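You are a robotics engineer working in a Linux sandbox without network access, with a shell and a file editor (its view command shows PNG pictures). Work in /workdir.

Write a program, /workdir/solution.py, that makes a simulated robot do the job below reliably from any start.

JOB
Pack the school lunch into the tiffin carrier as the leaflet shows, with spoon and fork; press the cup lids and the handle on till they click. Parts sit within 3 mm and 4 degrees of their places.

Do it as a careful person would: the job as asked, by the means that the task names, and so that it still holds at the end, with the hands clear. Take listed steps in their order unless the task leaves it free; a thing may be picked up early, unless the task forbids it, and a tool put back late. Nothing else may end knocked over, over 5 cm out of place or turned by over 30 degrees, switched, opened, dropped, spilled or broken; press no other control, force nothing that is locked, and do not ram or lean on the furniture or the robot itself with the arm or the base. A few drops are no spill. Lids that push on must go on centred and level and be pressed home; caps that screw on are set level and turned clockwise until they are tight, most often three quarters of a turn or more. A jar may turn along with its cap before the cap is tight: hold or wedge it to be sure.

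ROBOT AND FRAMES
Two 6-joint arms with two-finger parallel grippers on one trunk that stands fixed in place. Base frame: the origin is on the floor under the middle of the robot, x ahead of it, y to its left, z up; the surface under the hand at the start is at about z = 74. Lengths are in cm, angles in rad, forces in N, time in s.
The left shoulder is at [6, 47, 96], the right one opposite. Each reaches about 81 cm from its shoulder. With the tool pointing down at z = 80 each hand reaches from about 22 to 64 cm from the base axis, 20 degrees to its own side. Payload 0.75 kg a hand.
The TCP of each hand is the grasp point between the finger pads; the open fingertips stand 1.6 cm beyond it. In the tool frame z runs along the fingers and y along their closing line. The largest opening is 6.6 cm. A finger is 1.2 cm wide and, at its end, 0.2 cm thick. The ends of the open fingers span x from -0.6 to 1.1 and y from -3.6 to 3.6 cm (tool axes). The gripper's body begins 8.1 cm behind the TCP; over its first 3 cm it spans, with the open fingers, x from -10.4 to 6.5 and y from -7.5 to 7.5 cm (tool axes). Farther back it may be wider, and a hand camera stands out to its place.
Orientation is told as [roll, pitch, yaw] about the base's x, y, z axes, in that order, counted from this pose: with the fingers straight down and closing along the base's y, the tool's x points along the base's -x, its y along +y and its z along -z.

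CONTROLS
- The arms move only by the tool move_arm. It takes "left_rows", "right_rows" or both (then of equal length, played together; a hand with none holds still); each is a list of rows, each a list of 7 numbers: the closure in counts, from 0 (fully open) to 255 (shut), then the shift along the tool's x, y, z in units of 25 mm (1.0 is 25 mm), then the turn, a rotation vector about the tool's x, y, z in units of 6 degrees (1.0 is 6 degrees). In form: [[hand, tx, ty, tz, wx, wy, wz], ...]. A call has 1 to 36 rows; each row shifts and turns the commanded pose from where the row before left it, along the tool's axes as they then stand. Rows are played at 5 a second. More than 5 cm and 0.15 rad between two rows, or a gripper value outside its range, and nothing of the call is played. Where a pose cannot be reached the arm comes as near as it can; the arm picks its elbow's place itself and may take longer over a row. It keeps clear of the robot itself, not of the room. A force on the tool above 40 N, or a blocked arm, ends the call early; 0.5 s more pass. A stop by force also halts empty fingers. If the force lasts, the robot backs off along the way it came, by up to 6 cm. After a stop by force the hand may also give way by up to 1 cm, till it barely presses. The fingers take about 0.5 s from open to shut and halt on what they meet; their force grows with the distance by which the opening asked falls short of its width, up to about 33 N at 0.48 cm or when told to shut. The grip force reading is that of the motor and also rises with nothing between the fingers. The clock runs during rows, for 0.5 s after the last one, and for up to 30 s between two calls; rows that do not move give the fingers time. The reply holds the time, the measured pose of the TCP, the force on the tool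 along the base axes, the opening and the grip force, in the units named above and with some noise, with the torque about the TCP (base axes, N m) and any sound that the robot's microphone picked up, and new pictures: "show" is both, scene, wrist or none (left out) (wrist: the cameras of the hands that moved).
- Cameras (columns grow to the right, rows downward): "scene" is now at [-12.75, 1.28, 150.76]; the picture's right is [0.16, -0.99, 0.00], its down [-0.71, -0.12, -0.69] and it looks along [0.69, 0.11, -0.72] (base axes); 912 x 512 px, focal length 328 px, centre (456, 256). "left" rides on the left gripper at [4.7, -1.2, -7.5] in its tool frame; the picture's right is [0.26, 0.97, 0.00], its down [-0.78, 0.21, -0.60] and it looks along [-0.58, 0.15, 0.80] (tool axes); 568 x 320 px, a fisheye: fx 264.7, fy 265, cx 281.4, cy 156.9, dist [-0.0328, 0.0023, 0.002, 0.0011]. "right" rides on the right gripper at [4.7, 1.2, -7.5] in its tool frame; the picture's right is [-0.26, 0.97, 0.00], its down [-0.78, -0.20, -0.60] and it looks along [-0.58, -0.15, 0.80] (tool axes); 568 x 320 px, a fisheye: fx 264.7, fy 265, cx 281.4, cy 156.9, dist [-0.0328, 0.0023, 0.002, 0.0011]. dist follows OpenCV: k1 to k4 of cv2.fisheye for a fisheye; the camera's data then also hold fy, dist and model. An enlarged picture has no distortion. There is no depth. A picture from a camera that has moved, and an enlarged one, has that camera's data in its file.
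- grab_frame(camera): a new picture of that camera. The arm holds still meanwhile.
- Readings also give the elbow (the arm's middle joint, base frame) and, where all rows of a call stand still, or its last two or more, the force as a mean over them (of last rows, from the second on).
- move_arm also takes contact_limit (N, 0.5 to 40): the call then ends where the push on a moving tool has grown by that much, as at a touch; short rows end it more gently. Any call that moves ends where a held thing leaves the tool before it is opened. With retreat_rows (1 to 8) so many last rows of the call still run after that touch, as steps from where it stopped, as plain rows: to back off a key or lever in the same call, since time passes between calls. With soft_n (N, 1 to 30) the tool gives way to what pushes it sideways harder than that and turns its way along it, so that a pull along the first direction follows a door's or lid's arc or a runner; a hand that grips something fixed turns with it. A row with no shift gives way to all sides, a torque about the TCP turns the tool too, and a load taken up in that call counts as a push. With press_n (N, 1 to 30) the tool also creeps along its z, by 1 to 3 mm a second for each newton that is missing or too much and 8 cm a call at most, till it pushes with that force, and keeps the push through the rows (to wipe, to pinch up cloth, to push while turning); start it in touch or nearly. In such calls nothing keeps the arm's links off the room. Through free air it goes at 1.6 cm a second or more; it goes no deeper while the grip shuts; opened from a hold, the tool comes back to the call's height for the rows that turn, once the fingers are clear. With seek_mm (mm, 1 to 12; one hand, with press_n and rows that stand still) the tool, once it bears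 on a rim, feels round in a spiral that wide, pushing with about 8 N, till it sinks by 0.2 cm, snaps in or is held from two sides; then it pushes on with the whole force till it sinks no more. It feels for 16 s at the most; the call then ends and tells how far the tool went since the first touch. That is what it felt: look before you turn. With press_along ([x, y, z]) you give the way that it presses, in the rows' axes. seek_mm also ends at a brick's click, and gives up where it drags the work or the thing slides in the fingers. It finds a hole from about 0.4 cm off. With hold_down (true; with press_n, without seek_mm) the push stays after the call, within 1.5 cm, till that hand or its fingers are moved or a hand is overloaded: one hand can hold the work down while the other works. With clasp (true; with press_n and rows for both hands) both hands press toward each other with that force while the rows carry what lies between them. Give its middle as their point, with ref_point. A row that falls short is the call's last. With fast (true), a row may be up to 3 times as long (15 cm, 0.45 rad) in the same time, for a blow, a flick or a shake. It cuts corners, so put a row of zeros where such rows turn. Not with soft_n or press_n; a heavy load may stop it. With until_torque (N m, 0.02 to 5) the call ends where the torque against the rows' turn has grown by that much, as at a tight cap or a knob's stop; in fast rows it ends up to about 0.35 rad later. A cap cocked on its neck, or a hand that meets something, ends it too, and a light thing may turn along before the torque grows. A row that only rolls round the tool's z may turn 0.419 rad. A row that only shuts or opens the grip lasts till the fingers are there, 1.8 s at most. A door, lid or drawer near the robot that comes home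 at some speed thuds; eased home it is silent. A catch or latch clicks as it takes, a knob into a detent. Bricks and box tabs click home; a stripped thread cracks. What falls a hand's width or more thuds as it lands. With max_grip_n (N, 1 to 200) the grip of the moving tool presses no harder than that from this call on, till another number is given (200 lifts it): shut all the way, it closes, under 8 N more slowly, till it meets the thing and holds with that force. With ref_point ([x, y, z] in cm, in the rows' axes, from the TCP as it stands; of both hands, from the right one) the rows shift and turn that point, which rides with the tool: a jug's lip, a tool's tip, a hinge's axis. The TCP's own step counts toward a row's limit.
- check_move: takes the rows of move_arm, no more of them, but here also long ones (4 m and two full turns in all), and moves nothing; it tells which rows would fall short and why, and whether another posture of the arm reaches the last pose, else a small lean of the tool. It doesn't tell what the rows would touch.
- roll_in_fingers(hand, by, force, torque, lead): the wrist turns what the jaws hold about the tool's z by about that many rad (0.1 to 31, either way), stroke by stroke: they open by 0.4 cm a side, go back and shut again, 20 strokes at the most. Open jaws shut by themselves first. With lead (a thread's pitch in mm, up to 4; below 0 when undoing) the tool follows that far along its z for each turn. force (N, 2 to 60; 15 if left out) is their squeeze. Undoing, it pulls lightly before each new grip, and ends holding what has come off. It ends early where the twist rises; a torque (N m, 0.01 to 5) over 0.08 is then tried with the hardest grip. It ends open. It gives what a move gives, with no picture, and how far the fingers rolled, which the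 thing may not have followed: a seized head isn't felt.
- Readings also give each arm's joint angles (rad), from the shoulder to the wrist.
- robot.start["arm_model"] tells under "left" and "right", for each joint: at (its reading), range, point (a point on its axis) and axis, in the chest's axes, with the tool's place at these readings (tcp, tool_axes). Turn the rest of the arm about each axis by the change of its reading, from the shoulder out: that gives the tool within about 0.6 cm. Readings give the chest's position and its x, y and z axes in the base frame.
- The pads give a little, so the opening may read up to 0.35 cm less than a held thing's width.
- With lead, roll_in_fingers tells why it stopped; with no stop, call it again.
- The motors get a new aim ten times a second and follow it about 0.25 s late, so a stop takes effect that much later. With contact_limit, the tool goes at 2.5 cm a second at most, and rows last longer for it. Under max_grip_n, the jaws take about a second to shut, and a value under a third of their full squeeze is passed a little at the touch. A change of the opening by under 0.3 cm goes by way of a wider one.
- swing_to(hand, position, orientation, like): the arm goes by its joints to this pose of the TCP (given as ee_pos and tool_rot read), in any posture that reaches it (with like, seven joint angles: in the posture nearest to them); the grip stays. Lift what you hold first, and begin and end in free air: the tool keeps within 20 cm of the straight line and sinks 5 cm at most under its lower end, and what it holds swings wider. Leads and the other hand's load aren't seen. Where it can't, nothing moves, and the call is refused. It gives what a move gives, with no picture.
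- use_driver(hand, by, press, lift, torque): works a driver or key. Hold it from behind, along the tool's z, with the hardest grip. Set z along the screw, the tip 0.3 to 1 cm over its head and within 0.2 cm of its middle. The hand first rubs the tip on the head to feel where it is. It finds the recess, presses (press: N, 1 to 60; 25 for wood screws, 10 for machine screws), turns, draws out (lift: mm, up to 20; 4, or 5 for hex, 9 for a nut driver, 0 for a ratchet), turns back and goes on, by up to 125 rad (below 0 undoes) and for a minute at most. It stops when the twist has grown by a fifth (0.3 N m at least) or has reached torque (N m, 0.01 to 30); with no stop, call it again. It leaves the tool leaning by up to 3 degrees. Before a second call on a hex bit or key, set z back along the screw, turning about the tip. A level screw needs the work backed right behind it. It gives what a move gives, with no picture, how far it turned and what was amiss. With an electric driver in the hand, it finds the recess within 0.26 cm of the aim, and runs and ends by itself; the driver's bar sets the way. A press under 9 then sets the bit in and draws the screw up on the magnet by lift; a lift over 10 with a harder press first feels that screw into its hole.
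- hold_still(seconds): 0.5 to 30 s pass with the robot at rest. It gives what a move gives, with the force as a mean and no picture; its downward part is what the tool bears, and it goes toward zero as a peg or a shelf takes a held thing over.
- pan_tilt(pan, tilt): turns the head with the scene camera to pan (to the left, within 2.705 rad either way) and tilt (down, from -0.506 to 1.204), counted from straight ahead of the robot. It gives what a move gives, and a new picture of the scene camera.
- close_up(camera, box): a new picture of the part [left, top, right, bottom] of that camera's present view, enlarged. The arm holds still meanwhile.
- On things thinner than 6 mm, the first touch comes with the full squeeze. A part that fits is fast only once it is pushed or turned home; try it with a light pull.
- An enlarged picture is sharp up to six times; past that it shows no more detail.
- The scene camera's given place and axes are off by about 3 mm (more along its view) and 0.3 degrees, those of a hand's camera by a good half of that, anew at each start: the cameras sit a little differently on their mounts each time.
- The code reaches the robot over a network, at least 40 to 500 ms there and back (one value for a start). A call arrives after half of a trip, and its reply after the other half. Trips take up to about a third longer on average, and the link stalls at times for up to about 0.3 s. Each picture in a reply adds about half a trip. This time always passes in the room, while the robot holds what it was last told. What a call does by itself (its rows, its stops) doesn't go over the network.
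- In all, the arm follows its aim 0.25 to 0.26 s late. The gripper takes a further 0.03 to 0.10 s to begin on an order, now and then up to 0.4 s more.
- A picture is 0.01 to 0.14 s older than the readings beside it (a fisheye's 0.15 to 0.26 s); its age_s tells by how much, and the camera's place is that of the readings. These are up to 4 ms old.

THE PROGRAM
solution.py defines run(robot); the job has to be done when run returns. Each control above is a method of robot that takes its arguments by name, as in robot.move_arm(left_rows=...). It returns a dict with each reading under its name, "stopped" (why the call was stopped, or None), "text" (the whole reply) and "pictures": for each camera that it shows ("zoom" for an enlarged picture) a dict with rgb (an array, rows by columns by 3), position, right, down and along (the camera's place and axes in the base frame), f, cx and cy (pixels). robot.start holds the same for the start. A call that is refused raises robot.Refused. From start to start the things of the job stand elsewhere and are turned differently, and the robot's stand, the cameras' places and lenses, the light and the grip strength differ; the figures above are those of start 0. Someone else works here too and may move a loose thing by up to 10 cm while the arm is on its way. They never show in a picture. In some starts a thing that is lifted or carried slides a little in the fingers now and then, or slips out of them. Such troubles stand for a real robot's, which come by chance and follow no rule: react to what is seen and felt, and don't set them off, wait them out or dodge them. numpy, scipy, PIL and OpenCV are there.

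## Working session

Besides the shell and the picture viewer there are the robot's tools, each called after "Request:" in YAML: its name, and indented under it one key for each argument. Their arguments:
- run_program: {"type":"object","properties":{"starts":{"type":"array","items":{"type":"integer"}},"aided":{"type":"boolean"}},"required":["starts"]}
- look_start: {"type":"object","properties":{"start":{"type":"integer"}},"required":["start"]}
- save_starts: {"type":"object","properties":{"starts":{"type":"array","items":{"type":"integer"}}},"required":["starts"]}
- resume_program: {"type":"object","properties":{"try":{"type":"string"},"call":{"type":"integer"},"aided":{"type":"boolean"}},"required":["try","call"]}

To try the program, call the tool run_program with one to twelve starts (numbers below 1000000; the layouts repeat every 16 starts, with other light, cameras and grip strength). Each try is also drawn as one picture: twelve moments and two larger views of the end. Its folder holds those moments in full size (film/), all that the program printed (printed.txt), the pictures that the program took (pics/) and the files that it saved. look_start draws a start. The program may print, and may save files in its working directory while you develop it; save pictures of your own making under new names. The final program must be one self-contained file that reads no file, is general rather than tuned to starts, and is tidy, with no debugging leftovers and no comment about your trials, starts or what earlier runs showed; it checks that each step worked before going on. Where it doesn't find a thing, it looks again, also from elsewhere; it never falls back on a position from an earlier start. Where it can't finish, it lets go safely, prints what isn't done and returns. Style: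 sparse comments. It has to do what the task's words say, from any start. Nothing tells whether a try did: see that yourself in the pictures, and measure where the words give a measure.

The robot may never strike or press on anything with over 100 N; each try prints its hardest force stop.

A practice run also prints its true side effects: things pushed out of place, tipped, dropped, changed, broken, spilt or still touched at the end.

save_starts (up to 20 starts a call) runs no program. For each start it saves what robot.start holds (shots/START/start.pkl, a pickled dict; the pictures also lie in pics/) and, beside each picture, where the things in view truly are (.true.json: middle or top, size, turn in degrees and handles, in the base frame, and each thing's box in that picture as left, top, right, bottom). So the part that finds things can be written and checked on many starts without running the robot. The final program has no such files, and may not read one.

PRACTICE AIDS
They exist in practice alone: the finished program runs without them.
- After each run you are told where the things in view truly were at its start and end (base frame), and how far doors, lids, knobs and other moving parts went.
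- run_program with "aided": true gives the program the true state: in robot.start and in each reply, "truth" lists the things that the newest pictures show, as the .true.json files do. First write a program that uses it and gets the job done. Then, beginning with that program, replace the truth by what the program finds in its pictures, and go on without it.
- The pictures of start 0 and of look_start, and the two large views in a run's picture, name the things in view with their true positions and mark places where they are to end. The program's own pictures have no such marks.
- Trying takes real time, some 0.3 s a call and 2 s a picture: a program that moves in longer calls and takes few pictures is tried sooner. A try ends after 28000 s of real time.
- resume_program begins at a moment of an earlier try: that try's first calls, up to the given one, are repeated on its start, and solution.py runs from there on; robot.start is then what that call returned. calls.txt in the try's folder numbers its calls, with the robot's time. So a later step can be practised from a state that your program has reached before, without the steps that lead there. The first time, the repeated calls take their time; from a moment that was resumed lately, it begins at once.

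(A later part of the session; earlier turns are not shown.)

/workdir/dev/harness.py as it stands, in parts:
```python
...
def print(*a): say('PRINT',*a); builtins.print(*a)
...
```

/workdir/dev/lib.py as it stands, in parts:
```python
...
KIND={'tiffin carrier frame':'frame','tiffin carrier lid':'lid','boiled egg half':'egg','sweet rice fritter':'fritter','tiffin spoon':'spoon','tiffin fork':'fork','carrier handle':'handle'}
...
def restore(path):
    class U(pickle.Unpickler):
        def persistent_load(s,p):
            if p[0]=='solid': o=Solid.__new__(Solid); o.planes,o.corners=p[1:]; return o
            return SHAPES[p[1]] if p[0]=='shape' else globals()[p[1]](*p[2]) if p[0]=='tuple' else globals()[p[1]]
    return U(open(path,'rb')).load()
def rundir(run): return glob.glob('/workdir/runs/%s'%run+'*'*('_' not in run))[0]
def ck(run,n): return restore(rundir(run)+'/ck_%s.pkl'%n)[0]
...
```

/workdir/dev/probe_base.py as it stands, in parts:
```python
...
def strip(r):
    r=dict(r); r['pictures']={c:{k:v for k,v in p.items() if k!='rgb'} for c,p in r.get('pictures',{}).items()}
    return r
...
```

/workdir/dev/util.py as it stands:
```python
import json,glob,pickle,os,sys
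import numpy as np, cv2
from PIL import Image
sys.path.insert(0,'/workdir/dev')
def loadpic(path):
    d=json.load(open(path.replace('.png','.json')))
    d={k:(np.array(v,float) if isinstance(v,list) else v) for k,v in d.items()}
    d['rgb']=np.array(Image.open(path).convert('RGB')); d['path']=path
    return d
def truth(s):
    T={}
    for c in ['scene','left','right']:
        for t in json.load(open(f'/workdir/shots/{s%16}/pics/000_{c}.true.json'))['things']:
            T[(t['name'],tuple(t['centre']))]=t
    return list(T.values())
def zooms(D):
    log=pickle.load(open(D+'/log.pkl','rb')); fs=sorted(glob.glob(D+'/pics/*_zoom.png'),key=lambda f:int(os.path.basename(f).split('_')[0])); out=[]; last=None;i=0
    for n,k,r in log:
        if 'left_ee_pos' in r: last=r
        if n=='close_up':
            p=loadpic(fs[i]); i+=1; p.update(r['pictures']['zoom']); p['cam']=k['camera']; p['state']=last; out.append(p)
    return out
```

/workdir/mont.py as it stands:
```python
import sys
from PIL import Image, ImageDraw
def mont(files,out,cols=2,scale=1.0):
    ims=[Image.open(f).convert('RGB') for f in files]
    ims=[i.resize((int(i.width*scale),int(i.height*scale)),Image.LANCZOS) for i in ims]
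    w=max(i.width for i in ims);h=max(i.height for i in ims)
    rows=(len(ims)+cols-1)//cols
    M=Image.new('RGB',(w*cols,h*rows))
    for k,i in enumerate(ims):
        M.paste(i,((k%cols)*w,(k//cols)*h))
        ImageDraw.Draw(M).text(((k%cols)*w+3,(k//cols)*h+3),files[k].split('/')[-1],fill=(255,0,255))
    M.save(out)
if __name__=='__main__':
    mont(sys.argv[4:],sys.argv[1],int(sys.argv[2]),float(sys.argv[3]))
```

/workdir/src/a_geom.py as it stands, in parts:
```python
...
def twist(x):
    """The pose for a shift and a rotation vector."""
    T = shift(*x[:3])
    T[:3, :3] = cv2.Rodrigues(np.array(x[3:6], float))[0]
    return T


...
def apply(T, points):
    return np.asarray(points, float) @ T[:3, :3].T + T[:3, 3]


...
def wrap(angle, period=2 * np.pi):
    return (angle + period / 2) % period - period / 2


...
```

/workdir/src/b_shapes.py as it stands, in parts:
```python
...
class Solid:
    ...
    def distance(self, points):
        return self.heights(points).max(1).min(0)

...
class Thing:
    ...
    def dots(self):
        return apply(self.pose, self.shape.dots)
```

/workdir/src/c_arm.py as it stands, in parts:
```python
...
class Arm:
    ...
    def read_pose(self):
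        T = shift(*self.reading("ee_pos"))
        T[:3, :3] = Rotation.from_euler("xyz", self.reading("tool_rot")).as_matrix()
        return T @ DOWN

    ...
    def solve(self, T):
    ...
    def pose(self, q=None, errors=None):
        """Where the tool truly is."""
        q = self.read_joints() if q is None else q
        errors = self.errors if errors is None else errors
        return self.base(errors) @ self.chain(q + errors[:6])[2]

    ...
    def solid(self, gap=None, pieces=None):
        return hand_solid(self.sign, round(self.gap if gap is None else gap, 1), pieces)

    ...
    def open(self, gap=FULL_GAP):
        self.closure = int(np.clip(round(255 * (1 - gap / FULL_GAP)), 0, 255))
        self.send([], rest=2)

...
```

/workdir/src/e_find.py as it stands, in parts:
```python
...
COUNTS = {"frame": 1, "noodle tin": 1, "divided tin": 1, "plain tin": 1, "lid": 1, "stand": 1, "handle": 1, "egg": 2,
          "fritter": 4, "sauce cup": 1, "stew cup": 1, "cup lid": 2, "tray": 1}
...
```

```bash
cd /workdir; sed -n '/PLACED handle/,/PLACED spoon/p' runs/020_start5/log.txt | cut -c1-250 | head -30; cat >> dev/lib.py <<'E'
def played(run,job,call,side='left'):
    """commanded tool poses (true frame) of a call, rebuilt backwards from its final reading"""
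    log=pickle.load(open(rundir(run)+'/log.pkl','rb')); e=[e for e in log if e[0]==call][0]; arm=job.arms[side=='right']
    job.link.now=e[3]; T=arm.read_pose(); out=[]
    for row in e[2][side+'_rows'][::-1]:
        out.append(arm.solve(T)); T=T@inv(twist(np.array(row[1:])*np.repeat([2.5,np.radians(6)],3)))
    return [arm.solve(T)]+out[::-1]
E
cat > dev/t46.py <<'E'
from lib import *
run='020_start5'; job=ck(run,180); arm=job.left; d=restore(rundir(run)+'/f0195.pkl'); things=d['things']
spoon=[t for t in things if t.kind=='spoon'][0]; grip=inv(d['tool'])@spoon.pose
for q in played(run,job,193):
    T=arm.pose(q); o=[]
    for t in things:
        if t.kind in('frame','handle','lid'):
            P=apply(inv(T),t.dots()); dist=arm.solid(2.6).distance(P); P2=apply(inv(T@grip),t.dots()); o.append('%s hand %.2f load %.2f'%(t.kind,dist.min(),spoon.shape.hull.distance(P2).min()))
    print(q,T[:3,3],(T@grip)[:3,3],*o)
E
cd dev; python3 t46.py
```

```text
 180  316.2 PLACED handle True try 1
 180  316.2 TRUTH frame [57.6, 27.2, 83.8] yaw 175.0 tilt 0.0 mine [57.73 26.69] -4.8 | handle [0. 0.] z[18.3 23.1] yaw -0 tilt 0 | lid [0.1  0.01] z[15.4 18.2] yaw 95 tilt 0 | divided tin [0.1  0.01] z[10.4 16. ] yaw -179 tilt 0 | plain tin [0. 0.] 
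 180  316.2 CHECKPOINT 180 done 5 cpu 64 19:33 MB 487
 180  316.2 TAKE left spoon [35.54 -2.85 74.55] lean 15 w 2.8/4.6
 184  324.2   fit f0184 cam [0.00 -0.19 0.01 | -0.0 -0.0 0.1] frame 0.87/53 [0.37 0.13 0.00 | 0.0 0.0 -0.1] fritter 0.17/29 [-0.23 -0.12 -0.36 | -0.0 0.0 -0.0]
 184  324.2 FIND fritter False [48.   42.08 74.29] -> [48.   42.08 74.29]
 186  324.2   fit f0186 cam [-0.03 0.03 0.01 | -0.0 -0.0 -0.0] spoon 0.80/274 [0.09 0.04 -0.01 | 0.1 -0.6 -0.4]
 186  324.2   settle True 0 [0.06 -0.03 0.17 | 0.7 -0.6 1.2]
 187  331.4   move z12.4 [-0.08 -0.06 -0.14 | 0.1 -0.1 0.1] F [-1.0, 2.2, 2.5]
 188  332.6   settle True 1 [-0.01 -0.05 -0.04 | 0.2 -0.3 0.0]
 189  334.4   shut 2.64 28.8
 190  336.7   move z18.9 [0.04 -0.09 0.30 | -0.2 -0.4 0.1] F [1.4, -1.4, -5.0]
 192  336.7   fit f0192 cam [-0.06 0.03 0.03 | -0.0 -0.0 0.0] spoon 0.66/183 [-0.17 0.06 0.07 | -0.0 -0.1 -0.3]
 192  336.7   grip off [-0.13 0.03 0.00 | -0.3 0.4 -0.2] gap 2.64
 192  336.7 PUT spoon [50.53 27.43 82.5 ] way [0. 0. 0.]
 195  343.3   fit f0195 cam [0.05 -0.03 -0.02 | 0.0 0.0 -0.0] spoon 0.64/165 [0.09 -0.01 -0.04 | -0.1 0.6 0.0] frame 0.27/190 [-0.24 -0.01 -0.00 | -0.0 -0.0 -0.8]
 195  343.3   fit f0195 cam [0.06 -0.03 -0.02 | 0.0 0.0 -0.0] spoon 0.66/159 [0.02 -0.01 0.01 | -0.3 -0.3 -0.5] frame 0.27/190 [-0.32 -0.06 0.00 | -0.0 -0.0 -0.7]
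 195  343.3   fit f0195 cam [0.01 -0.08 -0.07 | 0.1 0.0 0.0] spoon 0.66/179 [0.04 -0.00 0.03 | -0.2 1.2 -3.3] frame 0.66/204 [-0.23 0.41 0.00 | -0.0 -0.0 -8.9]
 195  343.3 PRINT Trying again: the spoon can't be brought to where it should go.
 195  343.3 TRUTH frame [57.3, 27.9, 83.8] yaw 166.0 tilt 0.0 mine [57.35 27.21] -15.4 | spoon [-6.33 -1.89] z[14.4 27.5] yaw -172 tilt 1 | handle [0. 0.] z[18.3 23.1] yaw 0 tilt 0 | lid [ 0.12 -0.07] z[15.4 18.2] yaw 95 tilt 0 | divided tin [0.1  0.
 195  343.3 CHECKPOINT 195 done 5 cpu 71 19:33 MB 487
 196  343.3 FIND fritter True [48.   42.08 74.29] -> [48.07 41.97 74.15]
 196  343.3 PUT spoon [50.03 29.22 82.5 ] way [3.14 0.   0.  ]
 199  355.6   fit f0199 cam [0.03 0.02 -0.01 | 0.0 0.0 0.1] spoon 0.66/188 [0.01 0.06 -0.06 | -0.1 -0.7 -0.2] frame 0.76/237 [-0.00 0.22 0.00 | -0.0 -0.0 1.4]
 201  359.0   settle True 2 [0.05 0.02 0.04 | 0.7 0.2 0.0]
 202  360.4   move z25.6 [-0.13 -0.04 0.06 | 0.4 0.3 -0.2] F [-3.0, 2.0, 1.1]
 204  362.6   settle True 2 [-0.08 0.01 0.09 | 0.3 0.0 -0.1]
 206  362.6   fit f0206 cam [-0.01 0.02 0.02 | 0.0 0.0 0.0] spoon 0.72/187 [-0.04 -0.02 0.02 | -0.3 0.0 -0.3] frame 0.74/237 [0.00 0.02 0.00 | -0.0 -0.0 0.1]
 209  367.2   settle True 3 [0.06 -0.01 0.01 | 0.1 -0.1 -0.1]
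 210  369.3   move z24.4 [-0.05 -0.03 -0.10 | -0.0 0.2 -0.2] F [1.8, 0.4, 2.8]
[ 1.    0.71  0.89  0.19  1.33 -0.83] [34.55 -3.98 95.16] [34.89 -3.88 83.37] frame hand 27.02 load 30.92 lid hand 23.67 load 31.08 handle hand 26.69 load 34.02
[ 0.97  0.71  0.89  0.19  1.34 -0.9 ] [35.81 -2.98 95.2 ] [36.27 -2.84 83.41] frame hand 26.06 load 29.62 lid hand 22.94 load 29.91 handle hand 25.72 load 32.64
[ 0.94  0.7   0.89  0.19  1.37 -1.02] [37.06 -1.7  95.64] [37.8  -1.5  83.87] frame hand 24.97 load 27.91 lid hand 22.34 load 28.51 handle hand 24.63 load 30.93
[ 0.91  0.69  0.88  0.18  1.4  -1.15] [38.47 -0.15 96.16] [39.52  0.1  84.42] frame hand 23.17 load 25.49 lid hand 21.10 load 26.39 handle hand 22.82 load 28.80
[ 0.87  0.68  0.87  0.17  1.43 -1.29] [39.82  1.46 96.7 ] [41.15  1.73 84.98] frame hand 20.89 load 23.12 lid hand 19.34 load 24.22 handle hand 20.55 load 26.65
[ 0.84  0.67  0.87  0.17  1.47 -1.42] [41.09  3.12 97.24] [42.67  3.37 85.56] frame hand 18.02 load 20.68 lid hand 17.18 load 21.88 handle hand 17.90 load 24.37
[ 0.8   0.67  0.86  0.16  1.5  -1.56] [42.29  4.83 97.8 ] [44.08  5.03 86.14] frame hand 14.89 load 18.29 lid hand 14.71 load 19.70 handle hand 15.01 load 21.74
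[ 0.77  0.66  0.85  0.16  1.53 -1.69] [43.41  6.57 98.36] [45.37  6.71 86.73] frame hand 12.31 load 15.64 lid hand 12.07 load 17.32 handle hand 11.97 load 18.87
[ 0.73  0.65  0.85  0.15  1.57 -1.83] [44.46  8.36 98.94] [46.55  8.4  87.33] frame hand 10.43 load 13.27 lid hand 12.24 load 14.78 handle hand 10.44 load 15.86
[ 0.7   0.64  0.84  0.14  1.6  -1.97] [45.42 10.18 99.52] [47.6  10.1  87.93] frame hand 10.81 load 13.27 lid hand 11.53 load 12.17 handle hand 8.87 load 13.07
[ 0.66  0.63  0.84  0.14  1.63 -2.11] [ 46.3   12.04 100.11] [48.52 11.82 88.53] frame hand 11.41 load 12.66 lid hand 11.48 load 9.64 handle hand 8.26 load 11.90
[ 0.63  0.63  0.83  0.13  1.67 -2.24] [ 47.09  13.92 100.72] [49.32 13.54 89.14] frame hand 11.30 load 11.69 lid hand 9.88 load 7.62 handle hand 8.65 load 10.69
[ 0.59  0.62  0.82  0.12  1.7  -2.38] [ 47.8   15.82 101.33] [49.98 15.28 89.75] frame hand 10.72 load 10.35 lid hand 8.80 load 6.04 handle hand 8.52 load 9.56
[ 0.56  0.61  0.82  0.12  1.73 -2.52] [ 48.42  17.74 101.95] [50.5  17.02 90.37] frame hand 9.81 load 8.75 lid hand 9.24 load 4.68 handle hand 7.73 load 8.43
[ 0.52  0.6   0.81  0.11  1.77 -2.66] [ 48.95  19.67 102.58] [50.89 18.76 90.99] frame hand 8.68 load 7.02 lid hand 9.14 load 3.34 handle hand 6.97 load 6.77
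[ 0.48  0.6   0.8   0.11  1.81 -2.77] [ 49.46  21.85 102.89] [51.1  20.91 91.25] frame hand 7.11 load 4.89 lid hand 8.66 load 2.00 handle hand 5.50 load 4.62
[ 0.44  0.65  0.79  0.1   1.86 -2.79] [ 50.06  24.07 101.08] [50.87 23.61 89.32] frame hand 5.36 load 2.13 lid hand 7.60 load 1.12 handle hand 3.39 load 1.88
[ 0.42  0.66  0.78  0.1   1.88 -2.8 ] [ 50.22  25.02 100.89] [50.79 24.69 89.11] frame hand 5.16 load 1.09 lid hand 7.40 load 1.00 handle hand 3.34 load 0.83
[ 0.4   0.66  0.78  0.1   1.9  -2.81] [ 50.36  25.96 100.7 ] [50.69 25.74 88.92] frame hand 4.96 load 0.26 lid hand 7.45 load 0.99 handle hand 3.27 load 0.07
[ 0.38  0.67  0.77  0.1   1.92 -2.81] [ 50.47  26.86 100.54] [50.57 26.75 88.75] frame hand 4.76 load 0.39 lid hand 7.44 load 1.11 handle hand 3.22 load 0.20
[ 0.38  0.68  0.77  0.1   1.93 -2.82] [ 50.52  27.3  100.46] [50.5  27.24 88.67] frame hand 4.66 load 0.46 lid hand 7.34 load 1.21 handle hand 3.19 load 0.28
[ 0.38  0.68  0.77  0.1   1.93 -2.82] [ 50.52  27.3  100.46] [50.5  27.24 88.67] frame hand 4.66 load 0.46 lid hand 7.34 load 1.21 handle hand 3.19 load 0.28
[ 0.38  0.68  0.77  0.1   1.93 -2.82] [ 50.52  27.3  100.46] [50.5  27.24 88.67] frame hand 4.66 load 0.46 lid hand 7.34 load 1.21 handle hand 3.19 load 0.28
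```

```bash
cd /workdir; cat > dev/audit.py <<'E'
# true displacements of things that were not in the hand, between consecutive fits
from lib import *
import re
def audit(run):
    lines=open(rundir(run)+'/log.txt').read().splitlines()
    ev=[(int(l[:4]),l[12:]) for l in lines if l[:4].strip().isdigit() and l[12:].startswith(('TAKE','PUT'))]
    last={}
    for f in sorted(glob.glob(rundir(run)+'/f*.pkl')):
        n=int(f[-8:-4]); d=restore(f); cur=[e for e in ev if e[0]<n]; cur=cur[-1][1] if cur else ''
        names={}
        for t in d['truth']: names.setdefault(KIND.get(t['name'],t['name']),[]).append(t)
        fr=names.get('frame',[None])[0]
        for k,ts in names.items():
            old=last.setdefault(k,[])
            for t in sorted(ts,key=lambda t:min([np.linalg.norm(np.subtract(t['centre'],o[1]['centre'])) for o in old],default=0)):
                free=[o for o in old if o[0]!=n]
                o=min(free,key=lambda o:np.linalg.norm(np.subtract(t['centre'],o[1]['centre'])),default=None)
                if o is None or (len(old)<COUNTS.get(k,1) and np.linalg.norm(np.subtract(t['centre'],o[1]['centre']))>2): old.append([n,t]); continue
                dd=np.subtract(t['centre'],o[1]['centre']); dy=wrap(t['yaw']-o[1]['yaw'],360)
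                held=any(k in e[1] for e in ev if o[0]<=e[0]<n) or k in cur
                rider=fr and k!='frame' and np.hypot(*np.subtract(t['centre'],fr['centre'])[:2])<8.5
                if not held and not rider and (np.linalg.norm(dd)>.25 or (abs(dy)>2 and k!='fritter')): print('  %d-%d %s moved %s yaw %.0f to %s during %s'%(o[0],n,k,dd,dy,t['centre'],cur[:45]))
                o[:]=n,t
for r in sys.argv[1:]: print(r); audit(r)
E
cd dev; python3 audit.py 020_start0 020_start5 020_start8 019_start8 018_start5 018_start3; sed -n '/PLACED noodle/,/PLACED divided/p' ../runs/020_start0/log.txt | cut -c1-220
```

```text
020_start0
  39-42 fritter moved [-0.5 -0.1  0. ] yaw 0 to [40.7, 20.3, 75.4] during PUT noodle tin [52.68 22.11 74.39] way [ 2.97
020_start5
  186-192 fork moved [-0.3  0.2  0. ] yaw -1 to [41.6, -3.8, 81.1] during TAKE left spoon [35.54 -2.85 74.55] lean 15 w
  192-195 frame moved [-0.3  0.7  0. ] yaw -9 to [57.3, 27.9, 83.8] during PUT spoon [50.53 27.43 82.5 ] way [0. 0. 0.]
020_start8
  209-218 frame moved [-0.5  0.   0. ] yaw 0 to [50.3, 22.2, 83.8] during PUT handle [50.23 21.72 92.19] way [0. 0. 0.]
019_start8
  280-290 frame moved [-1.1  0.   0. ] yaw 1 to [49.7, 22.2, 83.8] during TAKE left cup lid [53.33 22.29 82.57] lean 8 
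018_start5
018_start3
  532-544 frame moved [ 1.  -1.2  0. ] yaw -1 to [54.0, 21.2, 83.8] during TAKE left fritter [49.43 23.88 86.58] lean 15
  54  131.4 PLACED noodle tin True try 1
  54  131.4 TRUTH frame [52.9, 22.5, 83.8] yaw -90.0 tilt 0.0 mine [52.68 22.08] -90.6 | noodle tin [0.1 0. ] z[0.4 6. ] yaw -102 tilt 0
  54  131.4 CHECKPOINT 54 done 1 cpu 45 19:27 MB 497
  54  131.4 TAKE left plain tin [59.58 54.99 74.  ] lean 0 w 0.3/2.1
  59  143.3   fit f0059 cam [0.01 0.16 0.14 | -0.1 -0.1 0.0] fritter 1.00/51 [-0.43 -0.09 -0.13 | 0.0 -0.0 0.0]
  61  143.3   fit f0061 cam [0.09 0.01 0.03 | 0.0 -0.0 -0.0] plain tin 0.80/270 [-0.01 0.08 -0.02 | 0.0 -0.0 0.0]
  62  145.8   settle True 1 [0.01 -0.08 -0.07 | 0.4 -0.6 0.2]
  63  147.8   move z5.2 [-0.19 0.01 -0.29 | 0.0 0.4 -0.0] F [0.6, 0.4, 3.0]
  64  148.8   settle True 1 [0.10 -0.01 -0.03 | -0.0 -0.4 -0.0]
  65  150.4   shut 0.3 33.1
  66  152.6   move z11.7 [0.08 -0.07 0.19 | -0.1 -0.2 0.0] F [0.5, 0.7, -4.8]
  68  152.6   fit f0068 cam [0.03 0.03 0.11 | -0.0 -0.1 -0.0] plain tin 0.74/228 [0.18 -0.03 0.07 | 0.1 -1.0 -0.4]
  68  152.6   grip off [0.24 -0.07 0.03 | 0.1 -1.1 -0.4] gap 0.3
  68  152.6 PUT plain tin [52.75 22.13 79.39] way [ 0.17 -5.    0.  ]
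  71  160.3   fit f0071 cam [0.04 0.00 -0.06 | -0.0 -0.0 -0.0] plain tin 0.81/172 [0.01 -0.02 0.15 | -0.9 1.1 -0.0] frame 0.84/128 [-0.05 0.00 0.00 | -0.0 0.0 -0.1] noodle tin 0.72/29 [-0.07 -0.10 0.00 | 0.0 -0.0 0.0]
  72  162.2   move z12.0 [-0.05 -0.01 0.08 | -0.1 0.1 -0.3] F [-2.3, 1.3, 0.4]
  72  162.2   settle True 0 [-0.05 -0.05 0.07 | -0.1 0.1 -0.3]
  73  164.6   move z12.0 [0.11 0.02 0.07 | 0.0 0.1 -0.1] F [-9.4, 3.6, -1.2]
  73  164.6   settle True 0 [0.11 0.01 0.06 | 0.0 0.1 -0.1]
  73  164.6   settle True 0 [0.11 0.01 -0.19 | 0.0 0.1 -0.1]
  75  164.6   fit f0075 cam [-0.01 0.08 -0.08 | -0.1 -0.0 -0.0] plain tin 0.88/173 [-0.00 -0.01 -0.02 | -0.5 -0.1 0.0] frame 0.87/258 [0.06 -0.06 -0.00 | -0.0 0.0 -0.1] noodle tin 0.65/137 [-0.08 0.07 -0.00 | -0.0 -0.0 0
  76  166.1   settle True 1 [-0.00 -0.05 0.03 | -0.1 0.4 0.0]
  77  167.9   move z10.7 [-0.04 0.02 -0.27 | 0.4 0.6 0.1] F [0.7, -1.2, 3.6]
  77  167.9   lower True (0, 0)
  79  170.9   move z13.9 [-0.03 -0.04 -0.03 | 0.0 -0.1 -0.2] F [1.5, 1.6, -5.3]
  81  170.9   fit f0081 cam [-0.04 -0.06 0.11 | -0.0 -0.0 0.0] frame 0.87/289 [0.00 0.01 0.00 | -0.0 0.0 0.1] noodle tin 0.78/143 [-0.02 -0.01 -0.00 | 0.0 0.0 -0.0] plain tin 0.94/260 [0.05 0.08 0.08 | 1.4 0.3 -0.0]
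  81  170.9   error plain tin [0.02 0.08 0.08] aside 0.05 h 0.08 lean 1.4 yaw 0.0
  81  170.9 PLACED plain tin True try 1
  81  170.9 TRUTH frame [52.9, 22.5, 83.8] yaw -90.0 tilt 0.0 mine [52.66 22.08] -90.1 | plain tin [0.1 0.1] z[ 5.4 11. ] yaw 160 tilt 0 | noodle tin [0.1 0.1] z[0.4 6. ] yaw -102 tilt 0
  81  170.9 CHECKPOINT 81 done 2 cpu 51 19:28 MB 497
  81  170.9 TAKE left divided tin [57.16  4.9  73.99] lean 30 w 0.3/2.1
  85  178.7   fit f0085 cam [0.09 0.05 0.21 | 0.0 -0.0 0.1]
  87  178.7   fit f0087 cam [-0.00 0.02 0.01 | 0.1 -0.0 -0.1] divided tin 0.67/290 [-0.01 0.00 -0.01 | -0.0 -0.0 0.2]
  89  182.3   settle True 2 [-0.09 0.08 -0.17 | 0.0 -0.3 0.5]
  90  184.3   move z5.3 [-0.05 -0.01 0.04 | 0.2 -0.0 0.0] F [-9.8, 8.7, 2.9]
  90  184.3   settle True 0 [-0.05 -0.01 0.04 | 0.2 -0.0 0.0]
  91  185.9   shut 0.32 33.2
  92  188.1   move z11.8 [0.00 -0.08 0.64 | -0.1 -0.3 -0.2] F [2.5, -2.4, -5.6]
  94  188.1   fit f0094 cam [-0.04 -0.06 0.04 | 0.0 -0.0 0.0] divided tin 0.75/189 [-0.07 -0.09 0.07 | 0.7 -1.0 -0.6]
  94  188.1   grip off [-0.03 -0.05 -0.05 | 0.6 -0.8 -0.7] gap 0.32
  94  188.1 PUT divided tin [52.97 22.16 84.39] way [ 1.57 -5.    0.  ]
  97  196.6   fit f0097 cam [0.06 -0.06 -0.09 | 0.1 0.1 -0.0] divided tin 0.70/223 [0.12 0.00 0.19 | -0.3 1.7 0.6] frame 0.85/204 [0.11 -0.23 -0.00 | 0.0 0.0 -1.2] plain tin 0.76/45 [0.09 -0.24 -0.00 | 0.0 0.0 0.0]
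 100  200.2   settle True 3 [0.02 -0.09 0.11 | -0.3 -0.8 0.1]
 101  202.6   move z17.0 [-0.02 0.05 0.01 | 0.1 -0.3 -0.1] F [-7.9, 2.4, -0.1]
 101  202.6   settle True 0 [0.02 0.04 0.04 | 0.1 -0.3 -0.1]
 101  202.6   settle True 0 [0.02 0.04 -0.21 | 0.1 -0.3 -0.1]
 103  202.6   fit f0103 cam [0.01 0.08 -0.06 | 0.0 0.0 -0.0] divided tin 0.73/225 [-0.03 0.03 -0.13 | 0.3 -0.2 -0.0] frame 0.84/232 [0.01 0.00 0.00 | -0.0 0.0 -0.1] plain tin 0.68/120 [0.00 -0.12 -0.00 | 0.0 -0.0 -0.0]
 104  204.5   move z16.7 [-0.12 -0.01 -0.05 | -0.0 0.4 0.0] F [0.8, 0.8, 2.0]
 108  208.4   settle True 4 [0.00 0.06 0.01 | 0.3 -0.0 0.2]
 109  210.2   move z15.5 [-0.05 0.07 -0.28 | 0.1 0.5 0.1] F [-3.1, 2.4, 3.2]
 109  210.2   lower True (0, 0)
 111  213.4   move z18.3 [-0.06 0.13 -0.24 | 0.2 0.7 -0.0] F [7.6, -3.4, -2.0]
 113  213.4   fit f0113 cam [-0.08 -0.02 0.12 | -0.0 -0.1 0.0] frame 0.82/300 [0.01 0.01 0.00 | -0.0 0.0 0.0] plain tin 0.75/109 [0.11 0.01 0.00 | -0.0 0.0 -0.0] divided tin 0.73/341 [0.00 -0.14 0.04 | 0.2 -0.4 0.4]
 113  213.4   error divided tin [ 0.08 -0.02  0.04] aside 0.09 h 0.04 lean 0.4 yaw 0.4
 113  213.4 PLACED divided tin True try 1
```

```bash
cd /workdir; python3 mont.py pics/a.png 1 0.9 runs/020_start0/f0141.jpg runs/020_start0/f0248.jpg runs/020_start5/f0184.jpg; grep -c "FIND" runs/020_*/log.txt runs/019*/log.txt
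```

```text
runs/020_start0/log.txt:4
runs/020_start5/log.txt:2
runs/020_start8/log.txt:1
runs/019_start0/log.txt:1
runs/019_start8/log.txt:1
```

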